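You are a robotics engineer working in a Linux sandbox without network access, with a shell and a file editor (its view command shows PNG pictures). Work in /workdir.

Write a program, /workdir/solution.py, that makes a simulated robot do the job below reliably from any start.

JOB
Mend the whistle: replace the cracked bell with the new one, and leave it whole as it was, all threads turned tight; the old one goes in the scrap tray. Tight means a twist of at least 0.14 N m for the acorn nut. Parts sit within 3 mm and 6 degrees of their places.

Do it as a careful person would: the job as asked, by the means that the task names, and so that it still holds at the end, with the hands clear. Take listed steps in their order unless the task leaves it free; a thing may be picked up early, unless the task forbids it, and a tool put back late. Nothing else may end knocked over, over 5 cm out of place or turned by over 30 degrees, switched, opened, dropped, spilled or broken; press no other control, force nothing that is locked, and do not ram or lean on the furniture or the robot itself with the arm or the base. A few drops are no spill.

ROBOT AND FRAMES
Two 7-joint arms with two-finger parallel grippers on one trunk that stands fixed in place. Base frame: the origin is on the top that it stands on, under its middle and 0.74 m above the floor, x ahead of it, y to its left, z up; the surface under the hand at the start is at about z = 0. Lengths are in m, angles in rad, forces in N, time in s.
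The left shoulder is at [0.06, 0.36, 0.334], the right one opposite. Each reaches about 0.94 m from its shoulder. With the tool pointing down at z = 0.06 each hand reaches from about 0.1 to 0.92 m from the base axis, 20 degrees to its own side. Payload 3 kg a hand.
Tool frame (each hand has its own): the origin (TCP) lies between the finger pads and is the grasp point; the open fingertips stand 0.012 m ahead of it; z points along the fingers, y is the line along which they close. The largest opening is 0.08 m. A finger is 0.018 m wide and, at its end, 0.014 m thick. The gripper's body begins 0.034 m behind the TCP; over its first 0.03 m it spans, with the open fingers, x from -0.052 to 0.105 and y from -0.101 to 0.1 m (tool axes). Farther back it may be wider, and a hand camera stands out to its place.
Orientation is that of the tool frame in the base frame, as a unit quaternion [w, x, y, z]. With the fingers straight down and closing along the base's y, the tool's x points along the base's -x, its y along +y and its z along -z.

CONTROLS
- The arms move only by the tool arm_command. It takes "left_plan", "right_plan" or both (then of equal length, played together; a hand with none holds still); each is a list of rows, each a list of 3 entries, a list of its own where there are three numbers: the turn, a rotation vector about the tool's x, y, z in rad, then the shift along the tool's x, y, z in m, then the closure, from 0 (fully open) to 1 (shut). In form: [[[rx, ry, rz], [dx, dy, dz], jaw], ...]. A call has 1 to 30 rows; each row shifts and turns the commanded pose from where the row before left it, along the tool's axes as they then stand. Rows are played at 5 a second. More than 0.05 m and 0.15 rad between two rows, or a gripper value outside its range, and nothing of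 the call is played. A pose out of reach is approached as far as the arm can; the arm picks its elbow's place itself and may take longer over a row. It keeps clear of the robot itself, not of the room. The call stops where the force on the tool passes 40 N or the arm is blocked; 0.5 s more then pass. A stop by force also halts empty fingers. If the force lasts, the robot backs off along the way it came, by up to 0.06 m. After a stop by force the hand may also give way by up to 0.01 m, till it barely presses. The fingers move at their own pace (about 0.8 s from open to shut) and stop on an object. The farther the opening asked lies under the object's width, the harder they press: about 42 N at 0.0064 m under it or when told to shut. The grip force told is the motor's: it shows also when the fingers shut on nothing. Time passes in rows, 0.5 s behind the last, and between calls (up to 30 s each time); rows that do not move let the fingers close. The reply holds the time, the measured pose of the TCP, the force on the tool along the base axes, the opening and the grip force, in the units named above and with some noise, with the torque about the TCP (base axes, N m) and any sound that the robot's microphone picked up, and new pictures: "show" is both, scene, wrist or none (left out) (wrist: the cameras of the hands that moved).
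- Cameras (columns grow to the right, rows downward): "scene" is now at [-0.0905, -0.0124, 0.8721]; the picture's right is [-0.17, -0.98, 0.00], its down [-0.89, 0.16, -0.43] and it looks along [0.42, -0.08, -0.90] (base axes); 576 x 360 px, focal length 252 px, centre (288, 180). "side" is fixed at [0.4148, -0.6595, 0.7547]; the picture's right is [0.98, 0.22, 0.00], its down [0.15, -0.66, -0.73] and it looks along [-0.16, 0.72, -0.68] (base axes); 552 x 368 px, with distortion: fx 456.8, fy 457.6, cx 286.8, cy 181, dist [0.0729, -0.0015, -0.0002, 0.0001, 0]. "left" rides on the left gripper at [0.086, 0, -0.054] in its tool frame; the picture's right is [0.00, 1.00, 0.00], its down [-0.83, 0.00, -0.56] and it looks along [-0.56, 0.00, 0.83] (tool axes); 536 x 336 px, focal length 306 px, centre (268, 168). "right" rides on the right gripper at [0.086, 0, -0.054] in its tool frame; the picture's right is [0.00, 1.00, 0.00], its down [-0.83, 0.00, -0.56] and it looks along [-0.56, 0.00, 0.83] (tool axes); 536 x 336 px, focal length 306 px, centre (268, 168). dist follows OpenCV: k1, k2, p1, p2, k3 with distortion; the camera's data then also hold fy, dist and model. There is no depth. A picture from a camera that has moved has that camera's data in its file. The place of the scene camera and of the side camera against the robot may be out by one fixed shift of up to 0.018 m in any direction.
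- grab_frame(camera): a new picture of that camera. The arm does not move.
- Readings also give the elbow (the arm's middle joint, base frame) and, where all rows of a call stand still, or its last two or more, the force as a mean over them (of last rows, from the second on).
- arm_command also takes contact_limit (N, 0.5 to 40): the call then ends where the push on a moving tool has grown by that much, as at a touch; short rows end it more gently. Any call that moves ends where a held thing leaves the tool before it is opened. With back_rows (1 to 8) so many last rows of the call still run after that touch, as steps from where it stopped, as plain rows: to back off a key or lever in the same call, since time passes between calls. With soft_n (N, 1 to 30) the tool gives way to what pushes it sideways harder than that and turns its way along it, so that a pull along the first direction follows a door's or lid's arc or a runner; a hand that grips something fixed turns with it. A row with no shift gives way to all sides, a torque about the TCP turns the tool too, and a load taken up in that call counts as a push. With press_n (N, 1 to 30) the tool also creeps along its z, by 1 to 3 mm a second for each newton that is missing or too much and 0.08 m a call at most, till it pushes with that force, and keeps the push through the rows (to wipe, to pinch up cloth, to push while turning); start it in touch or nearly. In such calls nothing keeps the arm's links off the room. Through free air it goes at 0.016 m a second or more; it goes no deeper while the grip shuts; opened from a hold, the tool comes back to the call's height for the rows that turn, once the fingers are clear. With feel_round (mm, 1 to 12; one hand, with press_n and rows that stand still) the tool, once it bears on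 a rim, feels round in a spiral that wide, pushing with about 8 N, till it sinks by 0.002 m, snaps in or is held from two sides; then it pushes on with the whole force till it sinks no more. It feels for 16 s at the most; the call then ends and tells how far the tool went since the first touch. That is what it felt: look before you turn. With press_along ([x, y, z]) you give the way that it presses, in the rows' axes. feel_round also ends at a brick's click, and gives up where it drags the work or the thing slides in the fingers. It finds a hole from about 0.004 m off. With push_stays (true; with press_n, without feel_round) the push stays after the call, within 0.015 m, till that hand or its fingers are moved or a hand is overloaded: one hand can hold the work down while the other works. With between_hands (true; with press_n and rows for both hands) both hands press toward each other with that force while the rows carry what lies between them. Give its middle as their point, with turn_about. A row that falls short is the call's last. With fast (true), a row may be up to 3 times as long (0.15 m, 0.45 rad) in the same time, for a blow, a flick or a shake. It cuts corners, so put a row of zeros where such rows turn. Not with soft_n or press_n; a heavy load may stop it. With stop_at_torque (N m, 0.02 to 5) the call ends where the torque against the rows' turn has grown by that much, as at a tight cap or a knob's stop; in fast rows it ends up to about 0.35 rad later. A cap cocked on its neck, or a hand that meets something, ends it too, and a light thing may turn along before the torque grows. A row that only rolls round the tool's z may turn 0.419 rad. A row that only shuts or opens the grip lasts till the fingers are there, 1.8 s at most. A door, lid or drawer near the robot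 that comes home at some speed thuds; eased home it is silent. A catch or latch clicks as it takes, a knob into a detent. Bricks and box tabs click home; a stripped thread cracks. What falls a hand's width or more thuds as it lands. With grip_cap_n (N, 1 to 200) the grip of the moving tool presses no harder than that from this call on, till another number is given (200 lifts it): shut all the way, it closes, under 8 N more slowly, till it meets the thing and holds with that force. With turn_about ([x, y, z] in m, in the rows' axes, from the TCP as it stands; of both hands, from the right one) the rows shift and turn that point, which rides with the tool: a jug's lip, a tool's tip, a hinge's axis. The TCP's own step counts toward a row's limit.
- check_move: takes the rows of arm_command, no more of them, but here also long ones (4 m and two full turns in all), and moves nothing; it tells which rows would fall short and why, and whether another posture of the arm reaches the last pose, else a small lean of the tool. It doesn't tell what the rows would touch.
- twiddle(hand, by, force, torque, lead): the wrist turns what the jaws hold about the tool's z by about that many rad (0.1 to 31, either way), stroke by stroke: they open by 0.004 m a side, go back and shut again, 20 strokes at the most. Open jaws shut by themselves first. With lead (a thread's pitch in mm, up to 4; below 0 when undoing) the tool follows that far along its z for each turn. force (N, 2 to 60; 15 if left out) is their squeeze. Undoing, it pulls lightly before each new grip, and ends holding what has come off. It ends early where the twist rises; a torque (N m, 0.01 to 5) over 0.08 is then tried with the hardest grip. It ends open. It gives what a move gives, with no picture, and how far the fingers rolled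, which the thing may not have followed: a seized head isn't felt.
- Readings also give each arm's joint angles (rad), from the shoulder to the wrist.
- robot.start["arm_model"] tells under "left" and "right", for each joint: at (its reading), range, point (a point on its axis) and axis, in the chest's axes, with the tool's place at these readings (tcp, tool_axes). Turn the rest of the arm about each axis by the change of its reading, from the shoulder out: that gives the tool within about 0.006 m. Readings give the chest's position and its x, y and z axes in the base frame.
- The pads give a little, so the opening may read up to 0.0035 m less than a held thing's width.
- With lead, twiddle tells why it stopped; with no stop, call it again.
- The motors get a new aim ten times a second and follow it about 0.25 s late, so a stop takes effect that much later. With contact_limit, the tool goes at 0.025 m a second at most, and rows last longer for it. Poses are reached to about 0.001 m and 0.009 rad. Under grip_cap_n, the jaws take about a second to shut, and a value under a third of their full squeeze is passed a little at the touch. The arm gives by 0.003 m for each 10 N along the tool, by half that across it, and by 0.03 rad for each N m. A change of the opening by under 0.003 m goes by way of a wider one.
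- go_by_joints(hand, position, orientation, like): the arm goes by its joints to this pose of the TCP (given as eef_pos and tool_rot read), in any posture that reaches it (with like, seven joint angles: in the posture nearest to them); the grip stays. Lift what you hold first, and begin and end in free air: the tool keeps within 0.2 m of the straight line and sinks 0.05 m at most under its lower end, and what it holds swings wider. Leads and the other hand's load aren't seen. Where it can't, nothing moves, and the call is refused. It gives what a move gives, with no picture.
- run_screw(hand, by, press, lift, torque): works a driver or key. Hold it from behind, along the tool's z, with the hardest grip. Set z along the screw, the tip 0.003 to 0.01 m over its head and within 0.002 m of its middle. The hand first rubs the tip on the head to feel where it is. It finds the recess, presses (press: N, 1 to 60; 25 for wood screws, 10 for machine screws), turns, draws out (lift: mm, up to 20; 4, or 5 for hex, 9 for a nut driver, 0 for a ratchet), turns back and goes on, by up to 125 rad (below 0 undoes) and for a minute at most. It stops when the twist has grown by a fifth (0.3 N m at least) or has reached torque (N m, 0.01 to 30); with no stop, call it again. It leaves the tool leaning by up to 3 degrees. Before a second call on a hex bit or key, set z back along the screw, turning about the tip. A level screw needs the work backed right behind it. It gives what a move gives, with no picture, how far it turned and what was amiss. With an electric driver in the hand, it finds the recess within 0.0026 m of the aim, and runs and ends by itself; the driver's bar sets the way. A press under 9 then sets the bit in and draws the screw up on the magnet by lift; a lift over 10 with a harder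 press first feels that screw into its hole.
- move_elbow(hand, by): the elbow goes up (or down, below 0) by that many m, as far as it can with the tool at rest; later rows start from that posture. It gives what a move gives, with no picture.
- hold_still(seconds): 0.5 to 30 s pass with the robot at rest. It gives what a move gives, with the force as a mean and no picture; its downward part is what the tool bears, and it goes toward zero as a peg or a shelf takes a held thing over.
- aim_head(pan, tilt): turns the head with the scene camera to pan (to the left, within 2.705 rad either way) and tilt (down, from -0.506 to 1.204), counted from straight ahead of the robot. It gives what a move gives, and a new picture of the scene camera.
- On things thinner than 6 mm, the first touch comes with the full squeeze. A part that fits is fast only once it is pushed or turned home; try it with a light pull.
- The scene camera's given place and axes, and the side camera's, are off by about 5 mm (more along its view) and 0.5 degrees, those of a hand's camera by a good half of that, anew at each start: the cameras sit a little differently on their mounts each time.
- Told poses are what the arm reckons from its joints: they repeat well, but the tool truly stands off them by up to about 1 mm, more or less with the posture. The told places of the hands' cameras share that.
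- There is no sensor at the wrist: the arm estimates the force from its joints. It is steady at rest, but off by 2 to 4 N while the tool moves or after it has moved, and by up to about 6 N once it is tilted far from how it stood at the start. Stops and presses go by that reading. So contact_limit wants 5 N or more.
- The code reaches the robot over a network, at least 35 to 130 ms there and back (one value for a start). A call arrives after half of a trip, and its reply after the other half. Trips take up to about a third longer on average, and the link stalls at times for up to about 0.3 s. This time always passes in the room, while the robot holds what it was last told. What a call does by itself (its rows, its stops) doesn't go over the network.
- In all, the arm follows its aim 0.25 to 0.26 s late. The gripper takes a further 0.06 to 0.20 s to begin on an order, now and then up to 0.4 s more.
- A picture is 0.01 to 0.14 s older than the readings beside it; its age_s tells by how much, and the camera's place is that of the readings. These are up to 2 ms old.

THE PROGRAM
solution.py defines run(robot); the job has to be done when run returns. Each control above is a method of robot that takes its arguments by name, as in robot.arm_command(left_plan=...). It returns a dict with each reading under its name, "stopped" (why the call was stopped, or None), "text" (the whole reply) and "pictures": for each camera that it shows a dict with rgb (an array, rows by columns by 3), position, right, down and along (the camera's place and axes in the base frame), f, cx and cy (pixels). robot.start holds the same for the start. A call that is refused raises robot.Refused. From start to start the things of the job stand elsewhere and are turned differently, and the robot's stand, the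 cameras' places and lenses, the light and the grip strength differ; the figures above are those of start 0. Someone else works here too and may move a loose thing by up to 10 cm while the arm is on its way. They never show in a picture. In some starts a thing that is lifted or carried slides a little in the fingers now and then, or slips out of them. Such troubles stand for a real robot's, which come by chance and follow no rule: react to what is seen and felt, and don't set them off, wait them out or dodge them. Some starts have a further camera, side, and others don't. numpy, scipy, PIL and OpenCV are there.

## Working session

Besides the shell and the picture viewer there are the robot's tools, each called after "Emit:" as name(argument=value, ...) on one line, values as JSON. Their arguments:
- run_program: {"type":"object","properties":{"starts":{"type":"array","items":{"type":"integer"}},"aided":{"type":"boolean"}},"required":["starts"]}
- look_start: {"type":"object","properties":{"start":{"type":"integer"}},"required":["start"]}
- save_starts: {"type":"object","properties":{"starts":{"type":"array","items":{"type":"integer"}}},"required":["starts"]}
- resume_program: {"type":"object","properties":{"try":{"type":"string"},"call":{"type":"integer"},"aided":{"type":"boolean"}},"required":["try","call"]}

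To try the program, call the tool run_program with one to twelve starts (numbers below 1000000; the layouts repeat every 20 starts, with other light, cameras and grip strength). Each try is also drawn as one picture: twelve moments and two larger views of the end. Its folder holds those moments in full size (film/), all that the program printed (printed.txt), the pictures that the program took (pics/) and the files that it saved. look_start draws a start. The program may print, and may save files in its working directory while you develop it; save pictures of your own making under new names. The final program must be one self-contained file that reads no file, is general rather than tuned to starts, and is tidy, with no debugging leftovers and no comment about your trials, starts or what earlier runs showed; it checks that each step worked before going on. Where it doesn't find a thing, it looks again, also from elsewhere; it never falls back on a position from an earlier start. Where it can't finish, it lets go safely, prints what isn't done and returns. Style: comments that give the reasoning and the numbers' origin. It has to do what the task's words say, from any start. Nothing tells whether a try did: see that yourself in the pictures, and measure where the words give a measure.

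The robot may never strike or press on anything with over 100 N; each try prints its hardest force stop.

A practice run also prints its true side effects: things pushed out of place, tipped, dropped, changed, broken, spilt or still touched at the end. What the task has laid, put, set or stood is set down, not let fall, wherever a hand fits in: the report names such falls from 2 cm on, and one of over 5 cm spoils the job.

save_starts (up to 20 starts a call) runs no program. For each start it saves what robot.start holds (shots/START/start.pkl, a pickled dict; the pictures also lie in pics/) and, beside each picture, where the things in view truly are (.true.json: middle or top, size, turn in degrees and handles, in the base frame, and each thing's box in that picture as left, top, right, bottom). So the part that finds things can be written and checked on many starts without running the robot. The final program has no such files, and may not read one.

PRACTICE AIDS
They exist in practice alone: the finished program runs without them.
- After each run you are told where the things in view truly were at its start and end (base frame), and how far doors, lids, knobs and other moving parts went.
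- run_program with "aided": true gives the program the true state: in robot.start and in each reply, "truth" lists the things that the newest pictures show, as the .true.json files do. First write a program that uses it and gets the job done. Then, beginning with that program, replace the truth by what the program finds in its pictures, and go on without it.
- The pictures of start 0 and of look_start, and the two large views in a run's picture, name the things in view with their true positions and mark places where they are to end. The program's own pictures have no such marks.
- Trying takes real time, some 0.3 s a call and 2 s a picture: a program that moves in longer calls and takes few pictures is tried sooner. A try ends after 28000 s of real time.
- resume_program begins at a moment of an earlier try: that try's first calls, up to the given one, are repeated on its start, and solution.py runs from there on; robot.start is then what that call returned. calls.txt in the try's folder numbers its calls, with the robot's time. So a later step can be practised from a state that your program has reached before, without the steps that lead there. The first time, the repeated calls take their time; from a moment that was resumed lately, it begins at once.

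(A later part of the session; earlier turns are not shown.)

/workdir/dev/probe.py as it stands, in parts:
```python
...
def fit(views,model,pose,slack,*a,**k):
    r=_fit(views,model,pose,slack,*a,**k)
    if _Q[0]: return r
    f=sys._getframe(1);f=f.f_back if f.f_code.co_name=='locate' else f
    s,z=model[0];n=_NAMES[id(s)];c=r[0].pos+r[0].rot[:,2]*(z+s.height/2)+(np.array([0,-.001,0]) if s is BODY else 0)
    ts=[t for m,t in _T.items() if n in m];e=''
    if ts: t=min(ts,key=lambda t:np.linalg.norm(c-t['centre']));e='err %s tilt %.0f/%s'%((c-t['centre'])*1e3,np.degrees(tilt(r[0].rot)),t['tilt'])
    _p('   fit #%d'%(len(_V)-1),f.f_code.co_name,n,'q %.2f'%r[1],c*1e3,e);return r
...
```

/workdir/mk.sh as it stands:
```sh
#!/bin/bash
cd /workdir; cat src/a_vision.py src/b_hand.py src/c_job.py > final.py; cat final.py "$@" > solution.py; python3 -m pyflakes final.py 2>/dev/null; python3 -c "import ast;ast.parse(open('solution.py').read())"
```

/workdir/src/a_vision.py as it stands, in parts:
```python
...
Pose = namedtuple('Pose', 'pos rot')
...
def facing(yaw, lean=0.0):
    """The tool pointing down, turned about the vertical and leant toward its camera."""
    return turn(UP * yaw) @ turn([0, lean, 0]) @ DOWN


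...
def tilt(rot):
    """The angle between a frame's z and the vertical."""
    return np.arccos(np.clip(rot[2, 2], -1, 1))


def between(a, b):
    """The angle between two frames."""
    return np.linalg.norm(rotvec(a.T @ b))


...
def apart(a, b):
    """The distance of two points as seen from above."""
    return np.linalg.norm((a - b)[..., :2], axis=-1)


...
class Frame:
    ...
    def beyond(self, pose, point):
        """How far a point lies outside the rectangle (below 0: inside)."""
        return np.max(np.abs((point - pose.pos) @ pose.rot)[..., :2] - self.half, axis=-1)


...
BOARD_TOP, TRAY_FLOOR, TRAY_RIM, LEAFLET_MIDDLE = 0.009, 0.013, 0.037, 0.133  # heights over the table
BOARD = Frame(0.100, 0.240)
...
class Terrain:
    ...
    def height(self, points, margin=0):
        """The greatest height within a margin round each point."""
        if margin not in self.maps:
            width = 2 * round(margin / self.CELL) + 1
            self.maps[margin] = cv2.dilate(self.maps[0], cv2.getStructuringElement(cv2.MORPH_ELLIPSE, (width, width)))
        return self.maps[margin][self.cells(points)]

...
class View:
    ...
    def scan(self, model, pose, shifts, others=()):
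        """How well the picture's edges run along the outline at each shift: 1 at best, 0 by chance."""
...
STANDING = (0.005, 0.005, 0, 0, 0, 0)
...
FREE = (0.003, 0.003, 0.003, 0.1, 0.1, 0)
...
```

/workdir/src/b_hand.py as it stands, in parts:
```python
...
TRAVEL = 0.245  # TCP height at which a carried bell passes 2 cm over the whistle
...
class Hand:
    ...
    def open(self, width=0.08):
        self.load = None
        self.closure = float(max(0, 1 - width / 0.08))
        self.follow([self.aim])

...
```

```bash
cd /workdir && sed -n 1,430p src/c_job.py
```

```text
# ----------------------------------------------------------------------- job

SEEN = 0.5        # fit quality from which a thing counts as seen: a true fit gives 0.6 to 0.9
OVER_STEM = 0.21  # TCP height for a look at the stem: clear of a part perched on its tip
PITCH = 0.00125   # the stem's end is an M8 thread
STROKE = 3.0      # what the wrist turns in one go
LEAD = PITCH * STROKE / (2 * np.pi)
RUN_DOWN = 12     # N of grip: slips on the seated nut before the whistle turns
PULL_TIGHT = 30   # N of grip: over twice the 0.14 N m asked for


class Part:
    """A part of the stack. Its pose is that of its foot, None while it is lost."""

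    def __init__(self, name, shape, seat, waist, grip, rests, ceiling=0.0):
        self.name, self.shape, self.model = name, shape, [(shape, 0.0)]
        self.seat = seat        # its foot's height on the whistle
        self.waist = waist      # where the pads bear on it
        self.grip = grip        # where the TCP is then
        self.rests = rests      # the leans at which it comes to rest on the level
        self.ceiling = ceiling  # where the stem's tip meets it from below
        self.pose = self.last_seen = None
        self.astray = False     # fallen or hemmed in since it was last set down

    def lose(self, place):
        self.pose, self.last_seen, self.astray = None, place, True

    @property
    def perch(self):
        """Its foot's height on the whistle when it rests on the stem's tip."""
        return BODY.height - self.ceiling

    @property
    def upright(self):
        return tilt(self.pose.rot) < 0.1

    def middle(self, pose=None):
        pos, rot = pose or self.pose
        return pos + rot[:, 2] * self.shape.height / 2

    def width(self, way):
        """Its size in a direction."""
        return sum(self.shape.reach(side * way @ self.pose.rot) for side in (-1, 1))

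    def resting(self, spot, rot):
        """Its pose with its middle over a spot and its lowest point on that spot's level."""
        foot = spot - rot[:, 2] * self.shape.height / 2
        return Pose(np.r_[foot[:2], spot[2] + self.shape.reach(-rot[2])], rot)


class Job:
    def __init__(self, robot):
        self.robot = robot
        self.hands = [Hand(robot, 'right'), Hand(robot, 'left')]
        self.hand = None
        # Nut and collar are held with the fingertips 1 mm over their foot; a bell is
        # held near its top, where the palm is still clear of the stem.
        level = np.pi / 2
        self.nut = Part('acorn nut', NUT, 0.1433, 0.005, 0.0132, (0, 1.8))
        self.collar = Part('lock collar', COLLAR, 0.1344, 0.005, 0.0128, (0, level))
        self.old = Part('cracked bell', BELL, 0.080, 0.043, 0.043, (0, level, np.pi), ceiling=0.050)
        self.new = Part('new bell', BELL, 0.080, 0.043, 0.043, (0, level, np.pi), ceiling=0.050)
        self.parts = [self.nut, self.collar, self.old, self.new]
        self.stack = [self.old, self.collar, self.nut]  # what is seated on the stem, from below
        self.mended = [self.new, self.collar, self.nut]
        self.tight = False
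        self.whistle = self.home = self.lever = self.board = self.tray = self.leaflet = None
        self.failures = []  # (hand, tool pose) of attempts that went wrong
        self.attempt = None

    # ---- what is known

    def whistle_model(self, without=None):
        parts = [part for part in self.stack if part is not without]
        return [(BODY, 0.0)] + [(part.shape, part.seat) for part in parts]

    def loose(self, without=None):
        """The parts off their seats, the held one too, as (model, pose)."""
        return [(part.model, self.hand.load_pose if part is self.hand.load else part.pose)
                for part in self.parts if part is not without and part.pose and part not in self.stack]

    def scenery(self, without=None):
        """What may hide a loose part, as (model, pose)."""
        leaflet = [([(LEAFLET, 0.0)], self.leaflet)] if self.leaflet else []
        return [(self.whistle_model(), self.whistle), *leaflet, *self.loose(without)]

    def ground(self):
        """Points on all that a part can come to rest on or against."""
        frames = [(BOARD, self.board), (TRAY, self.tray), (LEAFLET, self.leaflet)]
        return ([placed(frame.surface, pose) for frame, pose in frames if pose]
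                + [placed(shape.surface + UP * foot, self.whistle) for shape, foot in self.whistle_model()])

    def floor(self):
        return Terrain(np.vstack(self.ground()))

    def obstacles(self, without):
        """All that a hand must keep off while it handles a part."""
        arm = np.vstack([self.lever * [share, share, 1] for share in (0.6, 1)])
        lever = (arm[:, None] + level_shifts(0.010, 0.002)).reshape(-1, 3) + UP * 0.012
        parts = [placed(model[0][0].surface, pose) for model, pose in self.loose(without)]
        return Terrain(np.vstack([*self.ground(), placed(lever, self.whistle), *parts]))

    def over_stem(self, height):
        return np.r_[self.whistle.pos[:2], height]

    def on_stem(self, part):
        return part.middle()[2] > BODY.height / 2 and apart(part.middle(), self.whistle.pos) < 0.012

    def in_tray(self, part):
        return TRAY.beyond(self.tray, part.middle()) < -0.8 * part.shape.radius

    def rise(self, part):
        """How far a part on the stem stands over its seat."""
        return part.pose.pos[2] - self.whistle.pos[2] - part.seat

    def is_seated(self, part):
        """On its seat, or for the nut at least a turn onto its thread."""
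        most = part.perch - part.seat - 1.5 * PITCH if part is self.nut else 0.0015
        return apart(part.pose.pos, self.whistle.pos) < 0.001 and self.rise(part) < most

    # ---- seeing the whistle and its surroundings

    def lookouts(self):
        """Pictures from high up that each take in the board and the table round it."""
        middle = np.array([0.30, 0.03, 0]) if self.board is None else self.board.pos
        for dx, dy in ((0, 0), (0, 0.18), (0, -0.18), (0.12, 0), (-0.08, 0), (0.12, 0.33), (0.12, -0.33)):
            # Leant by 0.45 the camera looks nearly straight down.
            pose = Pose(np.array([middle[0] + 0.04 + dx, middle[1] + dy, 0.42]), facing(0, 0.45))
            if self.hand.reaches([pose]):
                self.hand.travel(*pose)
                yield self.hand.look()

    def find_whistle(self):
        """Search everywhere within reach."""
        tiles = [Pose(pos, EYE) for pos in grid(np.arange(0.10, 0.62, 0.06), span(0.42, 0.06), [BOARD_TOP])]
        for view in self.lookouts():
            pose, quality = locate(view, self.whistle_model(self.nut), tiles, level_shifts(0.03, 0.0025), STANDING)
            if quality > SEEN - 0.05:
                self.whistle = pose
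                return
        raise Trouble('the whistle was not found')

    def see_whistle(self, view, without=None):
        """Measure the whistle anew, near where it was."""
        others = self.loose()
        if without in self.stack and without.pose:
            others.append((without.model, without.pose))
        # The told pose of the camera is off by a few mrad, which shows as a lean of the whistle.
        # What counts is where its top is, so the lean is fitted too whenever the top is in sight.
        pose, quality = locate(view, self.whistle_model(without), [self.whistle], level_shifts(0.012, 0.001),
                               STANDING if self.hand.load else LEANING, others)
        if quality < SEEN - 0.1:
            self.whistle = None
            raise Trouble('the whistle is not where it was')
        self.whistle = Pose(np.r_[(pose.pos + pose.rot[:, 2] * BODY.height)[:2], BOARD_TOP], EYE)

    def calibrate(self):
        """Measure the camera's mount: only with the right one do views from all round agree."""
        hand, views = self.hand, []
        for height, yaw in ((0.30, 0), (OVER_STEM, 0.7), (OVER_STEM, -1.7), (OVER_STEM, -0.5)):
            hand.travel(self.over_stem(height), facing(yaw * hand.side))
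            views.append(hand.look())
            if len(views) == 1:
                self.see_whistle(views[0])
        model = self.whistle_model(None if self.home is None else self.nut)  # once turned, its height is open
        pose, quality = fit(views, model, self.whistle, STANDING, self.loose(), MOUNT,
                            reaches=(14, 12, 10, 8, 6, 4, 3, 2, 2, 2))
        if quality < SEEN:
            raise Trouble(f'the views of the {hand.name} camera do not agree')
        self.whistle, hand.mount = pose, views[0].mount
        # The lever's knob is red in most views; the tray lies behind that place in one at most.
        knob = np.median([view.redness(placed(LEVER, pose)) for view in views], axis=0) > 20
        self.lever = LEVER[knob] if knob.any() else LEVER

    def see_frame(self, view, frame, middle, half, yaws, others=()):
        """A rectangle within half[0], half[1] of a point along the board's axes: its pose, or None."""
        axes = self.board.rot if self.board else EYE
        poses = [Pose(middle, axes @ turn(UP * yaw)) for yaw in yaws]
        shifts = grid(span(half[0], 0.003), span(half[1], 0.003), [0.0]) @ axes.T
        pose, quality = locate(view, [(frame, 0.0)], poses, shifts, STANDING_TURNED, others)
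        return pose if quality > SEEN - 0.05 else None

    def see_table(self, view):
        """Look for the board under the whistle, the tray on it, and the leaflet behind it."""
        self.board = self.board or self.see_frame(view, BOARD, self.whistle.pos, (0.11, 0.11), span(0.4, 0.02))
        if self.board:
            foot = self.board.pos * [1, 1, 0]
            self.tray = self.see_frame(view, TRAY, foot + UP * TRAY_RIM, (0.15, 0.27), span(1.5, 0.1), self.loose())
            behind = foot + self.board.rot @ [0.27, 0, LEAFLET_MIDDLE]
            self.leaflet = self.leaflet or self.see_frame(view, LEAFLET, behind, (0.08, 0.18), span(0.2, 0.02))
        return self.tray is not None

    def survey(self):
        if self.whistle is None:
            if self.hand is None:
                self.use(np.array([0.30, 0.03, 0]))
            self.find_whistle()
            self.board = None
        if not (self.hand.load and self.hand.mount is not None):
            self.use(self.whistle.pos)
        if not any(self.see_table(view) for view in self.lookouts()):
            raise Trouble('the board or the scrap tray was not found')
        self.home = self.whistle.pos
        for part in self.stack:
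            part.pose = Pose(self.whistle.pos + UP * part.seat, EYE)

    # ---- seeing the parts

    def see_on_stem(self, view, part):
        """The part's pose if it is on the stem: threaded over it, or hanging on its tip."""
        others = [([(BODY, 0.0)], self.whistle)]
        seat = Pose(self.whistle.pos + UP * part.seat, EYE)
        heights = np.outer(np.arange(-0.001, part.perch - part.seat + 0.001, 0.0003), UP)
        threaded, quality = locate(view, part.model, [seat], heights, RISING, others)
        if quality < SEEN + 0.15:
            half = part.shape.height / 2
            middle = self.whistle.pos + UP * (part.perch + half - 0.002)
            poses = [Pose(middle - rot[:, 2] * half, rot) for rot in attitudes(np.arange(0, 0.65, 0.1), 0.12)]
            shifts = grid(span(0.009, 0.001), span(0.009, 0.001), span(0.004, 0.002))
            hanging, better = locate(view, part.model, poses, shifts, FREE, others)
            if better > max(quality, SEEN) + 0.1:
                return hanging
        return threaded if quality > SEEN else None

    def check_stem(self, part):
        """Look whether a part is on the stem, and note it."""
        self.hand.open()
        self.hand.travel(self.over_stem(OVER_STEM), DOWN)
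        view = self.hand.look()
        self.stack = [other for other in self.stack if other is not part]
        self.see_whistle(view)
        part.pose = self.see_on_stem(view, part)
        if part.pose is None:
            part.lose(self.whistle.pos)
        elif self.is_seated(part):
            self.stack.append(part)
        return part.pose is not None

    def see_loose(self, views, part, poses, half=0.012):
        """The best fit of a part near any of these poses: (pose, quality)."""
        view, others, floor, middle = views[-1], self.scenery(part), self.floor(), part.middle(poses[0])
        shifts = level_shifts(half, 1.5 * np.linalg.norm(view.eye - middle) / view.focal[0])  # 1.5 px
        shifts = floor.under(middle + shifts) - floor.under(middle)
        scans = sorted((best_scan(view, part.model, [pose], shifts, others) for pose in poses), key=first, reverse=True)
        fits = [fit(views, part.model, pose, STANDING if tilt(pose.rot) < 0.1 else FREE, others, reaches=(6, 4, 3, 2, 2))
                for _, pose in scans[:8] + [scan for scan in scans[8:] if tilt(scan[1].rot) < 0.1]]
        # A free fit gains a little by its freedom alone.
        return max(fits, key=lambda found: found[1] + 0.05 * (tilt(found[0].rot) < 0.01))

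    def sightings(self, view, part):
        """The few places in a picture that look most like the part, lying in any way."""
        floor, others, rots = self.floor(), self.scenery(part), attitudes(part.rests, 0.4)
        spots, scores = [], []
        for tile in self.board.pos + grid(np.arange(-0.32, 0.17, 0.08), span(0.56, 0.08), [0.0]):
            near = floor.under(tile + level_shifts(0.04, 0.002))
            near = near[view.shows(near + UP * 0.005, others) & (near[:, 2] < BODY.height)]
            if len(near):
                spot = near[len(near) // 2]
                spots.append(near)
                scores.append(np.max([view.scan(part.model, part.resting(spot, rot), near - spot) for rot in rots], 0))
        spots, scores, found = np.vstack(spots), np.hstack(scores), []
        for _ in range(10):
            spot = spots[scores.argmax()]
            scores[apart(spots, spot) < 0.015] = -1
            pose, quality = self.see_loose([view], part, [part.resting(spot, rot) for rot in rots], 0.004)
            found.append((quality, part.middle(pose)))
        return [middle for quality, middle in sorted(found, key=first, reverse=True)[:3] if quality > SEEN - 0.1]

    def inspect(self, part, place):
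        """Look closely from two sides whether the part is there, and how it lies."""
        self.use(place)
        hand, views = self.hand, []
        hand.open()
        inward = unit((self.board.pos - place) * [1, 1, 0] + 1e-9)
        for wanted in hand.middle + np.array([-0.9, 0.9]):
            options = [Option(5 * height + abs(yaw) + 20 * aside,
                              Pose(np.r_[(place + aside * inward)[:2], height], facing(wanted + yaw)), 0.066)
                       for height in (0.13, 0.17, TRAVEL) for yaw in span(0.8, 0.4) for aside in (0, 0.03, 0.06)]
            hand.travel(*self.plan(part, options).tool)
            views.append(hand.look())
        spot = self.floor().under(place)
        leans = [*part.rests, *np.arange(0.35, part.rests[-1] + 0.4, 0.35)]  # it may lean on an edge
        pose, quality = self.see_loose(views, part, [part.resting(spot, rot) for rot in attitudes(leans, 0.25)], 0.008)
        if quality > SEEN + 0.05:
            part.pose = pose
        return part.pose is not None

    def find(self, part):
        """Look for a lost part: on the stem, then from high up."""
        self.use(self.whistle.pos)
        if part.last_seen is not None and apart(part.last_seen, self.whistle.pos) < 0.06 and self.check_stem(part):
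            return
        tried = []
        for view in self.lookouts():
            for place in self.sightings(view, part):
                if all(apart(place, other) > 0.015 for other in tried):
                    tried.append(place)
                    with suppress(NoWay):
                        if self.inspect(part, place):
                            return
        part.last_seen = self.whistle.pos
        raise Trouble(f'the {part.name} was not found')

    def see_load(self, view):
        """Measure whether the held part has slid or swung between the pads.

        From one picture a shift along the line of sight is hard to tell, so the
        part is taken to slide along the fingers and swing about the pads only.
        """
        hand, part = self.hand, self.hand.load
        model, (pos, rot) = [(part.shape, -part.waist)], hand.load_pose
        waist = Pose(pos + rot[:, 2] * part.waist, rot)
        pose, quality = fit([view], model, waist, (0, 0.001, 0, 0, 0, 0), reaches=(2, 2))
        swung = [Pose(waist.pos, turn(hand.pose.rot[:, 1] * angle) @ rot) for angle in span(0.6, 0.06)]
        slides = np.outer(span(0.014, 0.0004), hand.pose.rot[:, 2])
        moved, better = locate(view, model, swung, slides, (0, 0.001, 0.003, 0.02, 0.1, 0))
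        if better > quality + 0.1:
            pose, quality = moved, better
        if quality > SEEN - 0.1:
            hand.load_pose = Pose(pose.pos - pose.rot[:, 2] * part.waist, pose.rot)

    def see_resting_load(self, view, height):
        """Measure the held part while its foot is at a known height, which settles its depth."""
        hand, part = self.hand, self.hand.load
        pos, rot = hand.load_pose
        shifts = grid(span(0.004, 0.0004), span(0.0012, 0.0004), [0.0]) @ rot.T
        pose, quality = locate(view, part.model, [Pose(np.r_[pos[:2], height], rot)], shifts, STANDING)
        if quality > SEEN:
            hand.load_pose = pose

    # ---- planning

    def use(self, *places):
        """Work with the hand that suits these places; an arm cannot fold up near its own base."""
        def cost(hand):
            reaches = apart(hand.shoulder, np.array(places))
            awkward = np.sum(np.maximum(0, 0.31 - reaches) + np.maximum(0, reaches - 0.72))
            failed = sum(other is hand and min(apart(pose.pos, place) for place in places) < 0.05
                         for other, pose in self.failures)
            return 30 * min(awkward, 0.05) + 0.5 * failed + 0.2 * hand.side + 0.4 * (hand is not self.hand)

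        hand = min(self.hands, key=cost)
        if hand is not self.hand:
            for other in self.hands:
                if other is not hand:
                    other.park()
            self.hand = hand
        if hand.mount is None and self.whistle:
            self.calibrate()

    def rank(self, part, options):
        """The options at which the hand is clear of everything, the roomiest and cheapest first.

        What is clear on a height map can be reached straight from above.
        """
        terrain, ranked = self.obstacles(part), []
        for option in options:
            cost, (pos, rot) = option.cost, option.tool
            points = placed(hand_points(round(option.width, 3)), option.tool)
            lift = max(0, np.max(terrain.height(points) + 0.001 - points[:, 2]))
            if lift < 0.0035:  # so much higher the pads still bear, and a part set down does not fall
                points[:, 2] += lift
                cost += 100 * lift + 20 * max(0, 0.31 - apart(self.hand.shoulder, pos))
                cost += sum(price * np.any(points[:, 2] < terrain.height(points, margin))
                            for margin, price in ((0.002, 1.5), (0.008, 0.6), (0.02, 0.3)))
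                cost += sum(hand is self.hand and apart(tool.pos, pos) < 0.03 and between(tool.rot, rot) < 0.5
                            for hand, tool in self.failures)
                ranked.append(option._replace(cost=cost, tool=Pose(pos + UP * lift, rot)))
        return sorted(ranked, key=first)

    def plan(self, part, options):
        """The best option that the arm reaches."""
        hand, refused = self.hand, []
        for option in self.rank(part, options):
            pos, rot = option.tool
            if len(refused) < 80 and not any(apart(pos, p) < 0.03 and between(rot, r) < 0.15 for p, r in refused):
                way = [Pose(np.r_[pos[:2], max(TRAVEL, pos[2])], r) for r in (facing(hand.middle), rot)]
                if hand.reaches(way[between(hand.aim.rot, rot) <= 2:] + [option.tool]):
                    self.attempt = (hand, option.tool)
                    return option
                refused.append(option.tool)
        self.attempt = (hand, options[0].tool)
        raise NoWay(f'the {hand.name} hand has no way to handle the {part.name} there')

    def grasps(self, part):
        """Ways to close on a loose part. The more the tool is in line with it, the better."""
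        hand, (pos, rot), height = self.hand, part.pose, part.shape.height
        axis, along = rot[:, 2], min(part.grip, height - 0.004)
        point = pos + axis * (along if axis[2] > -0.7 else height - along)
        if abs(axis[2]) > 0.7:
            ways = [(0, hand.middle + yaw, point) for yaw in span(2.0, 0.2)]
        else:  # lying: across it, or if there is no room for that, end to end
            heading = np.arctan2(axis[1], axis[0])
            ways = [(0, heading + k * np.pi, point) for k in (-1, 0, 1)]
            if height > 0.015:
                ways += [(3, heading + k * np.pi, part.middle()) for k in (-1.5, -0.5, 0.5, 1.5)]
        lowest, options = self.floor().height(part.middle()) + 0.013, []
        for cost, yaw, point in ways:
            for lean in span(0.9, 0.1) if abs(yaw - hand.middle) < 2.1 else ():
                tool = Pose(np.r_[point[:2], max(point[2], lowest)], facing(yaw, lean))
                back = -tool.rot[:, 2]
                if part.shape.reach(back @ rot) + back @ (pos - tool.pos) < 0.031:  # clear of the palm
                    askew = np.arccos(np.clip(back @ axis, -1, 1))
                    price = 0.2 * abs(yaw - hand.middle / 2) + 0.1 * abs(lean) + 2 * askew + 0.8 * (askew > 0.05)
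                    options.append(Option(cost + price, tool, part.width(tool.rot[:, 1])))
        return options

    def placing(self, spot, yaw, lean=0.0):
        """The tool pose that rests the held part on a spot, upright or leaning by so much."""
        hold = self.hand.hold
        rot = righting(facing(yaw) @ hold.rot[:, 2], lean) @ facing(yaw)
        return Pose(self.hand.load.resting(spot, rot @ hold.rot).pos - rot @ hold.pos, rot)

    def places(self, part):
        """Where a part can be put away, as (cost, spot): the cracked bell in the tray, others on the board."""
        terrain, room = self.obstacles(part), max(part.shape.radius, part.shape.height / 2) + 0.006
        if part is self.old and self.hand.holds_straight:
            spots = placed(level_shifts(0.030, 0.010) + UP * (TRAY_FLOOR - TRAY_RIM), self.tray)
            costs = 20 * apart(spots, self.tray.pos)
        else:
            spots = placed(grid(span(0.075, 0.015), span(0.21, 0.015), [0.0]), self.board)
            costs = 2 * apart(spots, self.whistle.pos) + 10 * np.maximum(0, BOARD.beyond(self.board, spots) + room + 0.025)
            costs += sum(0.4 * (terrain.height(spots, room + more) > BOARD_TOP + 0.002) for more in (0.015, 0.03, 0.045))
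        free = terrain.height(spots, room) < spots[:, 2] + 0.002
        return sorted(zip(costs[free], spots[free]), key=first)[:40]

    # ---- handling
```

```bash
cd /workdir && sed -n '431,$p' src/c_job.py
```

```text
    def close_on(self, part, force=HOLD):
        """Shut the fingers and check by their opening that the part is between them."""
        hand = self.hand
        hand.shut(force)
        if not -0.006 < hand.opening - part.width(hand.pose.rot[:, 1]) < 0.003:
            part.lose(part.middle())
            raise Trouble(f'the fingers did not close on the {part.name}')

    def take(self, part, force=HOLD):
        """Grip the part between the open fingers, and note how it sits in them."""
        hand = self.hand
        self.close_on(part, force)
        # The pads centre the part and square it to their faces.
        pos, rot = hand.pose
        axis = part.pose.rot[:, 2] @ rot
        axis = unit(axis * ([1, 0, 1] if abs(axis[1]) < 0.7 else [0, 1, 0]))
        middle = (part.middle() - pos) @ rot * [1, 0, 1]
        hand.load, hand.hold = part, Pose(middle - axis * part.shape.height / 2, DOWN @ righting(DOWN @ axis).T)
        if part.upright:
            self.see_resting_load(hand.look(), part.pose.pos[2])

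    def comes_free(self):
        """Pull on the held part a mm at a time, and give up well before the whistle (12 N) lifts."""
        hand = self.hand
        start, height = hand.aim.pos, hand.pose.pos[2]
        for k in range(1, 7):
            hand.move(start + UP * 0.001 * k)
            if hand.reading[hand.name + '_force'][2] < -6:
                break
        else:
            if hand.pose.pos[2] > height + 0.004:
                return True
        hand.move(start)
        return False

    def reach_round(self, part):
        """Bring the open fingers down round a part that is on the stem, in line with it."""
        hand = self.hand
        if not self.check_stem(part):
            raise Trouble(f'the {part.name} is not on the stem')
        pos, rot = part.pose
        tool = Pose(pos + rot[:, 2] * part.grip, righting(rot[:, 2]).T @ DOWN)
        self.attempt = (hand, tool)
        hand.open(2 * part.shape.radius + 0.02)
        hand.go(tool.pos + rot[:, 2] * (OVER_STEM - tool.pos[2]), tool.rot)
        hand.go(tool.pos, contact_limit=TOUCH + 2)
        hand.settle(tool.pos)

    def pick_from_stem(self, part):
        hand = self.hand
        self.reach_round(part)
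        self.tight = False
        if part is self.nut and part.upright:
            self.unscrew()
        else:
            self.take(part)
            if not self.comes_free():
                raise Trouble(f'the {part.name} sticks on the stem')
        self.stack = [other for other in self.stack if other is not part]
        pos, rot = hand.load_pose
        clear = self.whistle.pos[2] + BODY.height + 0.01 - (pos[2] - part.shape.reach(-rot[2]))
        hand.go(hand.aim.pos + UP * max(clear, 0), step=0.005, contact_limit=TOUCH + 3)

    def pick_loose(self, part):
        """Close in on a part, and measure it anew at each stop in case it has been moved."""
        hand, views = self.hand, []

        def measure():
            views.append(hand.look())
            pose, quality = self.see_loose(views[-1:] if part.upright else views, part, [part.pose])
            if quality < SEEN - 0.05:
                part.pose, part.last_seen = None, part.middle()
                raise Trouble(f'the {part.name} is not where it was')
            part.pose = pose

        hand.open()
        yaw = yaw_of(self.plan(part, self.grasps(part)).tool.rot)
        hand.travel(np.r_[part.middle()[:2], TRAVEL], facing(yaw))
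        measure()
        _, tool, width, _ = self.plan(part, self.grasps(part))
        offset = tool.pos - part.middle() * [1, 1, 0]
        hand.open(width + GAP)
        hand.travel(np.r_[tool.pos[:2], self.floor().height(tool.pos) + part.width(UP) + 0.035], tool.rot)
        measure()
        grip = offset + part.middle() * [1, 1, 0]
        hand.go(np.r_[grip[:2], hand.aim.pos[2]])
        hand.go(grip + UP * 0.001, step=0.01, contact_limit=TOUCH + 1)
        measure()
        hand.settle(offset + part.middle() * [1, 1, 0])
        self.take(part)
        hand.go(hand.aim.pos + UP * 0.03, step=0.01)

    def pick(self, part, goal):
        """Take a part from wherever it is, with a hand that also reaches the goal if one does."""
        self.use(part.middle(), part.middle(), goal)
        if self.on_stem(part):
            self.pick_from_stem(part)
        else:
            self.pick_loose(part)

    def has_followed(self, part):
        """Whether a part that was just let go has gone along with one of the fingers."""
        view, sideways = self.hand.look(), self.hand.pose.rot[:, 1]
        pose, quality = locate(view, part.model, [part.pose], np.outer(span(0.0045, 0.0003), sideways), FREE)
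        followed = quality > SEEN and abs((pose.pos - part.pose.pos) @ sideways) > 0.0017
        if followed:
            part.pose = pose
        return followed

    def let_go(self):
        """Open by stages and draw the fingers slowly up past the part.

        A part can cling to a pad. A push of 7 mm down, about 20 N, wipes it off.
        """
        hand, part = self.hand, self.hand.load
        part.pose, held, here = hand.load_pose, hand.opening, hand.aim.pos
        for gap in (0.006, 0.012, 0.018):
            hand.open(held + gap)
            if not self.has_followed(part):
                break
            hand.move(here - UP * 0.007)
            hand.move(here)
        hand.open(held + max(GAP, gap + 0.004))
        hand.go(here + UP * 0.025, step=0.005)

    def lower(self, depth):
        """Go down until something is met; true if that was within 5 mm of the depth expected."""
        hand, goal = self.hand, self.hand.aim.pos - UP * depth
        for _ in range(3):  # the force reading can stop a move in free air
            hand.move(goal - UP * 0.005, step=0.002, contact_limit=TOUCH)
            if hand.pose.pos[2] < goal[2] + 0.005:
                return True
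        return False

    def set_down(self):
        """Put the held part away, as upright as the hand can lean; let go only once it is down."""
        hand, part = self.hand, self.hand.load
        # Up to 0.6 a part rights itself: its foot's rim is then still beyond its centre of mass.
        leans = [0.0] if hand.holds_straight else [0, 0.15, 0.3, 0.4, 0.5, 0.6, np.pi / 2, *part.rests[1:]]
        options = [Option(cost + 0.2 * abs(yaw - hand.middle / 2) + 3 * lean, self.placing(spot, yaw, lean),
                          hand.opening, (spot, yaw, lean))
                   for cost, spot in self.places(part) for yaw in hand.middle + span(2.0, 0.4) for lean in leans]
        if not options:
            raise Trouble(f'there is no room for the {part.name}')
        _, tool, _, (spot, yaw, lean) = self.plan(part, options)
        hand.travel(np.r_[tool.pos[:2], TRAVEL], tool.rot)
        if TRAY.beyond(self.tray, spot) < 0:
            self.tray = self.see_frame(hand.look(), TRAY, self.tray.pos, (0.006, 0.006),
                                       [rotvec(self.board.rot.T @ self.tray.rot)[2]], self.loose())
            if self.tray is None:
                raise Trouble('the scrap tray is not where it was')
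        hand.go(tool.pos + UP * 0.03, contact_limit=TOUCH + 3)
        self.see_load(hand.look())
        # It may have swung in the fingers: stand it straight, unless the hand leans already.
        rot = self.placing(spot, yaw, lean).rot if tilt(tool.rot @ DOWN) < 0.2 else tool.rot
        pos = part.resting(spot, rot @ hand.hold.rot).pos - rot @ hand.hold.pos
        hand.go(pos + UP * 0.012, rot)
        if not self.lower(0.012):
            raise Trouble(f'the {part.name} did not come down on its place')
        self.let_go()
        hand.go(np.r_[hand.aim.pos[:2], spot[2] + part.shape.height + 0.05])
        poses = [part.resting(spot, EYE), *([part.pose] if lean > 1 else [])]
        pose, quality = self.see_loose([hand.look()], part, poses, 0.02)
        if quality < SEEN + 0.1 * (lean > 0):
            part.lose(spot)
            raise Trouble(f'the {part.name} does not stand where it was put')
        part.pose, part.astray = pose, False

    # ---- the stem and the nut

    def thread_on(self, part):
        """Lower the held part over the stem. The hole is a fraction of a mm wider than the stem."""
        hand, is_nut = self.hand, part is self.nut
        yaw = hand.middle + STROKE / 2 if is_nut else 0.0
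        height = BOARD_TOP + BODY.height + 0.012
        self.attempt = (hand, self.placing(self.over_stem(height), yaw))
        hand.travel(*self.attempt[1])
        for nudge in np.array([[0, 0], [0, 0], [1, 0], [-1, 0], [0, 1], [0, -1], [2, 0], [-2, 0]]) * 0.0008:
            view = hand.look()
            self.see_load(view)
            self.see_whistle(view)
            tool = self.placing(self.over_stem(height) + facing(yaw)[:, :2] @ nudge, yaw)
            hand.settle(*tool)
            seat = BOARD_TOP + part.seat
            for _ in range(3):
                hand.move(tool.pos - UP * (height - seat + 0.003), step=0.003, contact_limit=TOUCH)
                foot = hand.load_pose.pos[2] - BOARD_TOP
                if abs(foot - part.perch) < 0.003 or foot < part.seat + 0.002:
                    break
            if self.catch_thread() if is_nut else foot < part.perch - 0.005:
                return
            if not is_nut:
                self.see_resting_load(hand.look(), BOARD_TOP + part.perch)
            height = BOARD_TOP + part.perch + 0.005
            hand.go(hand.aim.pos + UP * 0.005)
            hand.go(*self.placing(self.over_stem(height), yaw))
        raise Trouble(f'the {part.name} does not go onto the stem')

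    def catch_thread(self):
        """Turn the nut, pressed lightly on the stem's tip; true once a pull shows that it holds."""
        hand = self.hand
        hand.move(hand.aim.pos - UP * 0.001)
        hand.screw(self.whistle.pos, STROKE, LEAD)
        return not self.comes_free()

    def see_nut(self):
        """Measure the whistle and the nut's height, with the open fingers round the nut."""
        view = self.hand.look()
        self.see_whistle(view, self.nut)
        start = Pose(self.over_stem(self.nut.pose.pos[2]), turn(UP * self.hand.yaw))
        pose, quality = locate(view, self.nut.model, [start], np.outer(span(0.0015, 0.0003), UP), RISING)
        if quality < SEEN - 0.1:
            self.nut.lose(start.pos)
            raise Trouble('the acorn nut is not on its thread')
        self.nut.pose = Pose(pose.pos, EYE)
        return self.rise(self.nut)

    def wind_back(self, offset):
        """Open round the nut, swing to so far from the wrist's middle, and return the nut's rise."""
        hand, yaw = self.hand, self.hand.middle + offset
        hand.open(2 * NUT.radius + 0.012)
        hand.screw(hand.aim.pos, hand.yaw - yaw, step=0.4)
        hand.go(self.over_stem(self.nut.pose.pos[2] + self.nut.grip), facing(yaw))
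        rise = self.see_nut()
        # Each stroke shoves the loose whistle a little, so the grip leans toward where it stood.
        back = (self.home - self.whistle.pos) * [1, 1, 0]
        back *= min(1, 0.0006 / max(np.linalg.norm(back), 1e-9))
        hand.settle(self.nut.pose.pos + UP * self.nut.grip + back, facing(yaw))
        return rise

    def unscrew(self):
        """Undo the nut stroke by stroke, following its thread; ends with it in the fingers."""
        hand, nut = self.hand, self.nut
        for _ in range(26):  # twice the strokes that the thread is long
            rise = self.wind_back(-STROKE / 2)
            self.take(nut, HARDEST)
            if rise < nut.perch - nut.seat - PITCH:
                hand.screw(hand.aim.pos, -0.2, step=0.05)  # slowly while it breaks loose
                hand.screw(hand.aim.pos, 0.2 - STROKE, -LEAD)
            else:
                # Turned on past its thread's end it takes the whistle along, so try a pull often.
                for _ in range(6):
                    if self.comes_free():
                        return
                    hand.screw(hand.aim.pos, -STROKE / 6, -LEAD / 6)
            nut.pose = Pose(nut.pose.pos + UP * LEAD, EYE)
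        raise Trouble('the acorn nut does not come off')

    def tighten(self):
        """Run the nut down and pull it tight, with the fingers as a slipping clutch.

        The arm's torque reading strays by 0.1 N m, too much to stop on. But the pads
        slip on the knurl at about 0.012 N m for each N of grip, so the grip sets the twist.
        """
        hand, nut = self.hand, self.nut
        seated, rises = 0, []
        # The picture tells the height to about a stroke's worth, hence three strokes more.
        while seated < 3:
            rise = self.wind_back(STROKE / 2)
            rises.append(rise)
            seated = seated + 1 if rise < LEAD else 0
            stalled = not seated and len(rises) > 3 and rises[-4] - rise < LEAD
            if len(rises) > 30:
                raise Trouble('the acorn nut does not go down to its seat')
            self.close_on(nut, HOLD if stalled else RUN_DOWN)
            sink = np.clip(rise, 0, LEAD)
            hand.screw(hand.aim.pos, STROKE, sink)
            nut.pose = Pose(nut.pose.pos - UP * sink, EYE)
        for _ in range(3):
            self.wind_back(0.3)
            self.close_on(nut, PULL_TIGHT)
            squeeze = hand.reading[hand.name + '_finger_force']
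            if squeeze > HOLD:  # with grip to spare, press the whistle down so that it does not turn along
                hand.move(hand.aim.pos - UP * 0.0015)
            hand.screw(hand.aim.pos, 0.5, step=0.05)
        if squeeze * 0.012 < 0.14 or self.wind_back(0.0) > LEAD:
            raise Trouble('the acorn nut is not tight on its seat')
        self.tight = True
        hand.go(self.over_stem(OVER_STEM), step=0.01)

    # ---- the steps

    def put_away(self, part):
        self.pick(part, self.tray.pos if part is self.old else self.whistle.pos)
        self.set_down()

    def put_on(self, part):
        try:
            self.pick(part, self.whistle.pos)
        except NoWay:
            part.astray = True
            raise
        if not self.hand.holds_straight:
            self.set_down()  # where it can be taken again in line with its axis
            return
        self.thread_on(part)
        if part is self.nut:
            part.pose = self.hand.load_pose
            self.stack.append(part)
            self.tighten()
        else:
            self.let_go()
            if not self.check_stem(part) or part not in self.stack:
                raise Trouble(f'the {part.name} does not sit on its seat')

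    def is_stray(self, part):
        """Whether a loose part needs putting away."""
        if part is self.old:  # if it has fallen into the tray, it is stood there properly if there is room
            return not self.in_tray(part) or part.astray and self.rank(part, self.grasps(part))
        beside = apart(part.middle(), self.whistle.pos) < 0.075
        return not part.upright or self.in_tray(part) or part.astray and beside

    def look_over(self):
        """A last look at the stack and into the tray: true if all is as it should be."""
        self.use(self.whistle.pos)
        if not self.check_stem(self.nut) or self.rise(self.nut) > 0.001:
            self.tight = False
            raise Trouble('the acorn nut is not on its seat')
        view = next(filter(self.see_table, self.lookouts()), None)
        if view is None or self.see_loose([view], self.old, [self.old.pose])[1] < SEEN - 0.1:
            self.old.pose = None
            return False
        return self.in_tray(self.old)

    def work(self):
        """Do the next thing that the state of the job calls for; true when it is done."""
        lost = [part for part in self.parts if part.pose is None]
        if self.whistle is None or self.tray is None:
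            self.survey()
        elif self.hand.load:
            self.set_down()
        elif lost:
            self.find(lost[0])
        else:
            on_stem = sorted(filter(self.on_stem, self.parts), key=lambda part: part.middle()[2])
            strays = [part for part in self.parts if part not in on_stem and self.is_stray(part)]
            # A part that lies too near the whistle for the hand waits till the stem is bare.
            free = [part for part in strays if not on_stem or self.rank(part, self.grasps(part))]
            if free:
                self.put_away(free[0])
            elif strays or not on_stem == self.stack == self.mended[:len(on_stem)]:
                self.put_away(on_stem[-1])
            elif self.stack != self.mended:
                self.put_on(self.mended[len(on_stem)])
            elif not self.tight:
                self.use(self.whistle.pos)
                self.reach_round(self.nut)
                self.tighten()
            else:
                return self.look_over()
        return False

    def withdraw(self):
        """Get the hand over everything. It keeps its load, unless that is fast on the stem."""
        hand = self.hand
        hand.aim = hand.pose
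        if hand.load and not self.comes_free():
            hand.load.lose(hand.pose.pos)
            hand.load = None
        if hand.load is None:
            hand.open(min(0.08, max(hand.opening + GAP, 0.04)))
            self.robot.hold_still(seconds=3)  # what fell comes to rest
        hand.move(np.r_[hand.aim.pos[:2], max(hand.aim.pos[2], TRAVEL)], step=0.01)
        hand.aim = hand.pose

    def recover(self, again):
        if self.attempt:
            self.failures.append(self.attempt)
        self.withdraw()
        if again:  # begin afresh from an easy posture
            self.hand.travel(self.hand.gate, DOWN)

    def finish(self):
        """Leave the hand empty and clear of the work."""
        hand = self.hand
        with suppress(Trouble, self.robot.Refused):
            if hand.load:
                self.withdraw()
            if hand.load:
                self.set_down()
        with suppress(Trouble, self.robot.Refused):
            if hand.load:  # no place was found for it: stand it on whatever is below
                self.lower(hand.aim.pos[2] - 0.015)
                self.let_go()
        with suppress(Trouble, self.robot.Refused):
            self.withdraw()
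            hand.travel(hand.gate, DOWN)

    def undone(self):
        scrapped = self.tray and self.old.pose and self.in_tray(self.old)
        return (['the cracked bell is not in the scrap tray'] * (not scrapped)
                + [f'the {part.name} is not fitted' for k, part in enumerate(self.mended)
                   if self.stack[:k + 1] != self.mended[:k + 1]]
                + ['the acorn nut is not tightened'] * (not self.tight))


def run(robot):
    job, troubles, done = Job(robot), 0, False
    for _ in range(45):  # the job has 9 steps; the rest is for what goes wrong
        try:
            if troubles:
                job.recover(again=troubles > 1)
            job.attempt = None
            done, troubles = job.work(), 0
        except (Trouble, robot.Refused) as trouble:
            print(f'Trouble: {trouble}.')
            troubles += 1
        if done or troubles > 6:
            break
    job.finish()
    print('The whistle is mended.' if done else f'Not done: {"; ".join(job.undone()) or "the last check"}.')
```

```bash
cd /workdir && ./mk.sh dev/probe.py && cat dev/x.py
```

```text
def _run(robot):
    rng=np.random.default_rng(int(abs(robot.start['left_eef_pos'][0])*1e4))
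    job=Job(robot);job.persist(job.survey)
    todo=[job.nut,job.collar,job.old,job.new]
    for _ in range(7):
      if not todo: break
      part=todo.pop(0)
      try:
        job.pick(part,job.whistle.pos);h=job.hand
        goal=job.whistle.pos if part is job.new else job.tray.pos if part is job.old else job.free_places(part)[0][1]
        a=h.aim.pos;b=np.r_[a[:2],TRAVEL];c=np.r_[goal[:2],TRAVEL]
        P=[*np.linspace(a,b,int((b-a)[2]/.03)+2)[1:],*np.linspace(b,c,int(apart(b,c)/.03)+2)[1:]]
        k=rng.integers(0,len(P));rot=h.aim.rot
        rows=h.rows([Pose(p,rot) for p in P])
        for r in rows[k:]: r[2]=0.25
        h.load=None;h.closure=.25;h.reading=robot.arm_command(**{h.name+'_plan':rows});h.aim=h.pose
        part.pose=None;robot.hold_still(seconds=5);h.open()
      except Trouble as t:
        print('trouble',t);h=job.hand;h.aim=h.pose;h.open();h.go(np.r_[h.aim.pos[:2],TRAVEL]);P=[h.aim.pos];k=0
        job.stack=[p for p in job.stack if p is not part];part.pose=None
      try:
        t=None;n0=len(_V)
        for v in job.lookouts():
            t={t['name']:t for t in h.reading['truth']}.get(part.name)
            if t: break
        print(part.name,'from',(P[k]-job.whistle.pos)*1e3,'->',t and ((np.array(t['centre'])-job.whistle.pos*[1,1,0])*1e3,t['tilt']),'#',len(_V)-1)
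        if not t: continue
        _V[-1]['part']=part.name;_V[-1]['state']=dict(whistle=tuple(job.whistle),board=tuple(job.board),tray=tuple(job.tray),stack=[p.name for p in job.stack])
        c=np.array(t['centre'])
        if c[2]<-0.01: continue
        if apart(c,job.whistle.pos)<.008 and c[2]>.08 and job.check_stem(part): todo.insert(0,part);continue
        for z in (0.21,0.12):
            for yaw in (-0.8*h.side-0.9,-0.8*h.side+0.9):
                T=Pose(np.r_[c[:2],z],facing(yaw))
                if z<.2 and min(clearance(T,.08,job.obstacles(part)),clearance(T,.08,job.leaflet()))<0.01: continue
                if c[0]>job.board.pos[0]+.16 or not h.reaches([T]): continue
                h.travel(np.r_[c[:2],TRAVEL],T.rot);h.go(*T);h.look();_V[-1]['close']=part.name;h.go(np.r_[c[:2],TRAVEL])
      except Trouble as t: print('trouble',t)
```

Emit:
run_program(starts=[0], aided=true)

```text
start 0: the program ran to its end; ended at 61 s after 32 calls; force stops 0; side effects: none; picture: runs/028_start0/film.png
truly, at the start (base frame, m): new bell middle [0.321, 0.167, 0.036], turned 61.0 degrees; lock collar middle [0.36, 0.02, 0.147], turned -90.0 degrees; acorn nut middle [0.36, 0.02, 0.167], turned -90.0 degrees; cracked bell middle [0.36, 0.02, 0.116], turned -90.0 degrees; scrap tray top [0.35, -0.13, 0.013], turned 90.0 degrees; leaflet middle [0.584, -0.082, 0.133], turned -88.0 degrees; whistle body middle [0.36, 0.019, 0.085], turned -90.0 degrees; whistle board middle [0.35, 0.02, 0.005], turned -90.0 degrees
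truly, at the end (base frame, m): new bell middle [0.321, 0.167, 0.036], turned 61.0 degrees; lock collar middle [0.36, 0.02, 0.147], turned -90.0 degrees; acorn nut middle [0.36, 0.02, 0.167], turned -90.0 degrees; cracked bell middle [0.36, 0.02, 0.116], turned -90.0 degrees; scrap tray top [0.35, -0.13, 0.013], turned 90.0 degrees; whistle body middle [0.36, 0.019, 0.085], turned -90.0 degrees; leaflet middle [0.584, -0.082, 0.133], turned -88.0 degrees; whistle board middle [0.35, 0.02, 0.005], turned -90.0 degrees; scrap tray middle [0.35, -0.13, 0.023], turned -90.0 degrees
Traceback (most recent call last):
  File "solution.py", line 1497, in run
    try: _run(robot)
         ~~~~^^^^^^^
  File "solution.py", line 1429, in run
    done, troubles = job.work(), 0
                     ~~~~~~~~^^
  File "solution.py", line 1358, in work
    self.find(lost[0])
    ~~~~~~~~~^^^^^^^^^
  File "solution.py", line 1470, in g
    try: r=f(s,*a,**k)
           ~^^^^^^^^^^
  File "solution.py", line 896, in find
    if self.inspect(part, place):
       ~~~~~~~~~~~~^^^^^^^^^^^^^
  File "solution.py", line 1470, in g
    try: r=f(s,*a,**k)
           ~^^^^^^^^^^
  File "solution.py", line 876, in inspect
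    hand.travel(*self.plan(part, options).tool)
                 ~~~~~~~~~^^^^^^^^^^^^^^^
  File "solution.py", line 1480, in plan
    o=_plan(s,part,options);_p('  plan',sys._getframe(1).f_code.co_name,'cost %.1f'%o.cost,o.tool.pos*1e3,'yaw %.0f lean %.0f'%(np.degrees(yaw_of(o.tool.rot)),np.degrees(np.arcsin(-o.tool.rot[2,0]))),o.purpose[2] if o.purpose else '');return o
  File "solution.py", line 975, in plan
    if hand.reaches(way[between(hand.aim.rot, rot) <= 2:] + [option.tool]):
                    ~~~^^^^^^^^^^^^^^^^^^^^^^^^^^^^^^^^^^
TypeError: slice indices must be integers or None or have an __index__ method
```

```bash
cd /workdir && python3 - <<'E'
import re
s=open('src/c_job.py').read()
s=s.replace("""                way = [Pose(np.r_[pos[:2], max(TRAVEL, pos[2])], r) for r in (facing(hand.middle), rot)]
                if hand.reaches(way[between(hand.aim.rot, rot) <= 2:] + [option.tool]):
""","""                rots = [facing(hand.middle), rot] if between(hand.aim.rot, rot) > 2 else [rot]
                if hand.reaches([Pose(np.r_[pos[:2], max(TRAVEL, pos[2])], r) for r in rots] + [option.tool]):
""")
s=s.replace("""        fits = [fit(views, part.model, pose, STANDING if tilt(pose.rot) < 0.1 else FREE, others, reaches=(6, 4, 3, 2, 2))
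                for _, pose in scans[:8] + [scan for scan in scans[8:] if tilt(scan[1].rot) < 0.1]]
""","""        starts = [pose for k, (_, pose) in enumerate(scans) if k < 8 or tilt(pose.rot) < 0.1]
        fits = [fit(views, part.model, pose, STANDING if tilt(pose.rot) < 0.1 else FREE, others,
                    reaches=(6, 4, 3, 2, 2)) for pose in starts]
""")
s=s.replace("""            costs = 2 * apart(spots, self.whistle.pos) + 10 * np.maximum(0, BOARD.beyond(self.board, spots) + room + 0.025)
            costs += sum(0.4 * (terrain.height(spots, room + more) > BOARD_TOP + 0.002) for more in (0.015, 0.03, 0.045))
""","""            near_edge = np.maximum(0, BOARD.beyond(self.board, spots) + room + 0.025)
            crowded = sum(terrain.height(spots, room + more) > BOARD_TOP + 0.002 for more in (0.015, 0.03, 0.045))
            costs = 2 * apart(spots, self.whistle.pos) + 10 * near_edge + 0.4 * crowded
""")
open('src/c_job.py','w').write(s)
E
./mk.sh dev/probe.py; cat runs/028_start0/dbg.txt
```

```text
0 survey 
11    fit #0 find_whistle whistle body q 0.68 [359.1  19.1  84.2] err [-0.9  0.1 -0.8] tilt 0/0
11 calibrate right
16    fit #1 see_whistle whistle body q 0.77 [361.   18.8  84.2] err [ 1.  -0.2 -0.8] tilt 0/0
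32    fit #4 calibrate whistle body q 0.76 [359.5  18.6  84.2] err [-0.5 -0.4 -0.8] tilt 0/0
37    fit #5 see_frame whistle board q 0.90 [349.4  20.1   9. ] err [-0.6  0.1  4. ] tilt 0/0
37    fit #5 see_frame scrap tray q 0.80 [ 349.4 -129.    37. ] err [-0.6  1.  14. ] tilt 0/0
37    fit #5 see_frame leaflet q 0.81 [584.6 -80.7 133. ] err [0.6 1.3 0. ] tilt 0/0
37 find new bell right
45    fit #6 sightings new bell q 0.93 [320.5 166.5  36. ] err [-0.5 -0.5 -0. ] tilt 0/0
45    fit #6 sightings new bell q 0.62 [ 519.9 -199.6   58.6] err [ 198.9 -366.6   22.6] tilt 91/0
45    fit #6 sightings new bell q 0.61 [ 524.2 -231.4   57.1] err [ 203.2 -398.4   21.1] tilt 90/0
45    fit #6 sightings new bell q 0.63 [ 517.2 -215.2   48.9] err [ 196.2 -382.2   12.9] tilt 93/0
45    fit #6 sightings new bell q 0.54 [319.1 180.   36.4] err [-1.9 13.   0.4] tilt 176/0
45    fit #6 sightings new bell q 0.41 [355.6  14.7 198.5] err [  34.6 -152.3  162.5] tilt 0/0
45    fit #6 sightings new bell q 0.45 [ 308.9 -103.9   33.3] err [ -12.1 -270.9   -2.7] tilt 91/0
45    fit #6 sightings new bell q 0.40 [355.4  25.1 201. ] err [  34.4 -141.9  165. ] tilt 0/0
45    fit #6 sightings new bell q 0.48 [ 547.1 -119.5   97.2] err [ 226.1 -286.5   61.2] tilt 91/0
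45    fit #6 sightings new bell q 0.41 [527.2  11.   78.9] err [ 206.2 -156.    42.9] tilt 88/0
45 inspect new bell right
```

Emit:
run_program(starts=[0], aided=true)

```text
start 0: the program ran to its end; ended at 80 s after 41 calls; force stops 0; side effects: none; picture: runs/029_start0/film.png
truly, at the start (base frame, m): new bell middle [0.321, 0.167, 0.036], turned 61.0 degrees; lock collar middle [0.36, 0.02, 0.147], turned -90.0 degrees; acorn nut middle [0.36, 0.02, 0.167], turned -90.0 degrees; cracked bell middle [0.36, 0.02, 0.116], turned -90.0 degrees; scrap tray top [0.35, -0.13, 0.013], turned 90.0 degrees; leaflet middle [0.584, -0.082, 0.133], turned -88.0 degrees; whistle body middle [0.36, 0.019, 0.085], turned -90.0 degrees; whistle board middle [0.35, 0.02, 0.005], turned -90.0 degrees
truly, at the end (base frame, m): new bell middle [0.321, 0.167, 0.036], turned 61.0 degrees; lock collar middle [0.36, 0.02, 0.147], turned -90.0 degrees; acorn nut middle [0.36, 0.02, 0.167], turned -90.0 degrees; cracked bell middle [0.36, 0.02, 0.116], turned -90.0 degrees; scrap tray top [0.35, -0.13, 0.013], turned 90.0 degrees; whistle body middle [0.36, 0.019, 0.085], turned -90.0 degrees; whistle board middle [0.35, 0.02, 0.005], turned -90.0 degrees; scrap tray middle [0.35, -0.13, 0.023], turned -90.0 degrees; leaflet middle [0.584, -0.082, 0.133], turned -88.0 degrees
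Traceback (most recent call last):
  File "solution.py", line 1499, in run
    try: _run(robot)
         ~~~~^^^^^^^
  File "solution.py", line 1431, in run
    done, troubles = job.work(), 0
                     ~~~~~~~~^^
  File "solution.py", line 1360, in work
    self.find(lost[0])
    ~~~~~~~~~^^^^^^^^^
  File "solution.py", line 1472, in g
    try: r=f(s,*a,**k)
           ~^^^^^^^^^^
  File "solution.py", line 897, in find
    if self.inspect(part, place):
       ~~~~~~~~~~~~^^^^^^^^^^^^^
  File "solution.py", line 1472, in g
    try: r=f(s,*a,**k)
           ~^^^^^^^^^^
  File "solution.py", line 881, in inspect
    pose, quality = self.see_loose(views, part, [part.resting(spot, rot) for rot in attitudes(leans, 0.25)], 0.008)
                                                                                    ~~~~~~~~~^^^^^^^^^^^^^
  File "solution.py", line 74, in attitudes
    for heading in np.linspace(0, 2 * np.pi, 1 + int(2 * np.pi * np.sin(lean) / step), endpoint=False)]
                   ~~~~~~~~~~~^^^^^^^^^^^^^^^^^^^^^^^^^^^^^^^^^^^^^^^^^^^^^^^^^^^^^^^^^^^^^^^^^^^^^^^^
ValueError: Number of samples, -7, must be non-negative.
```

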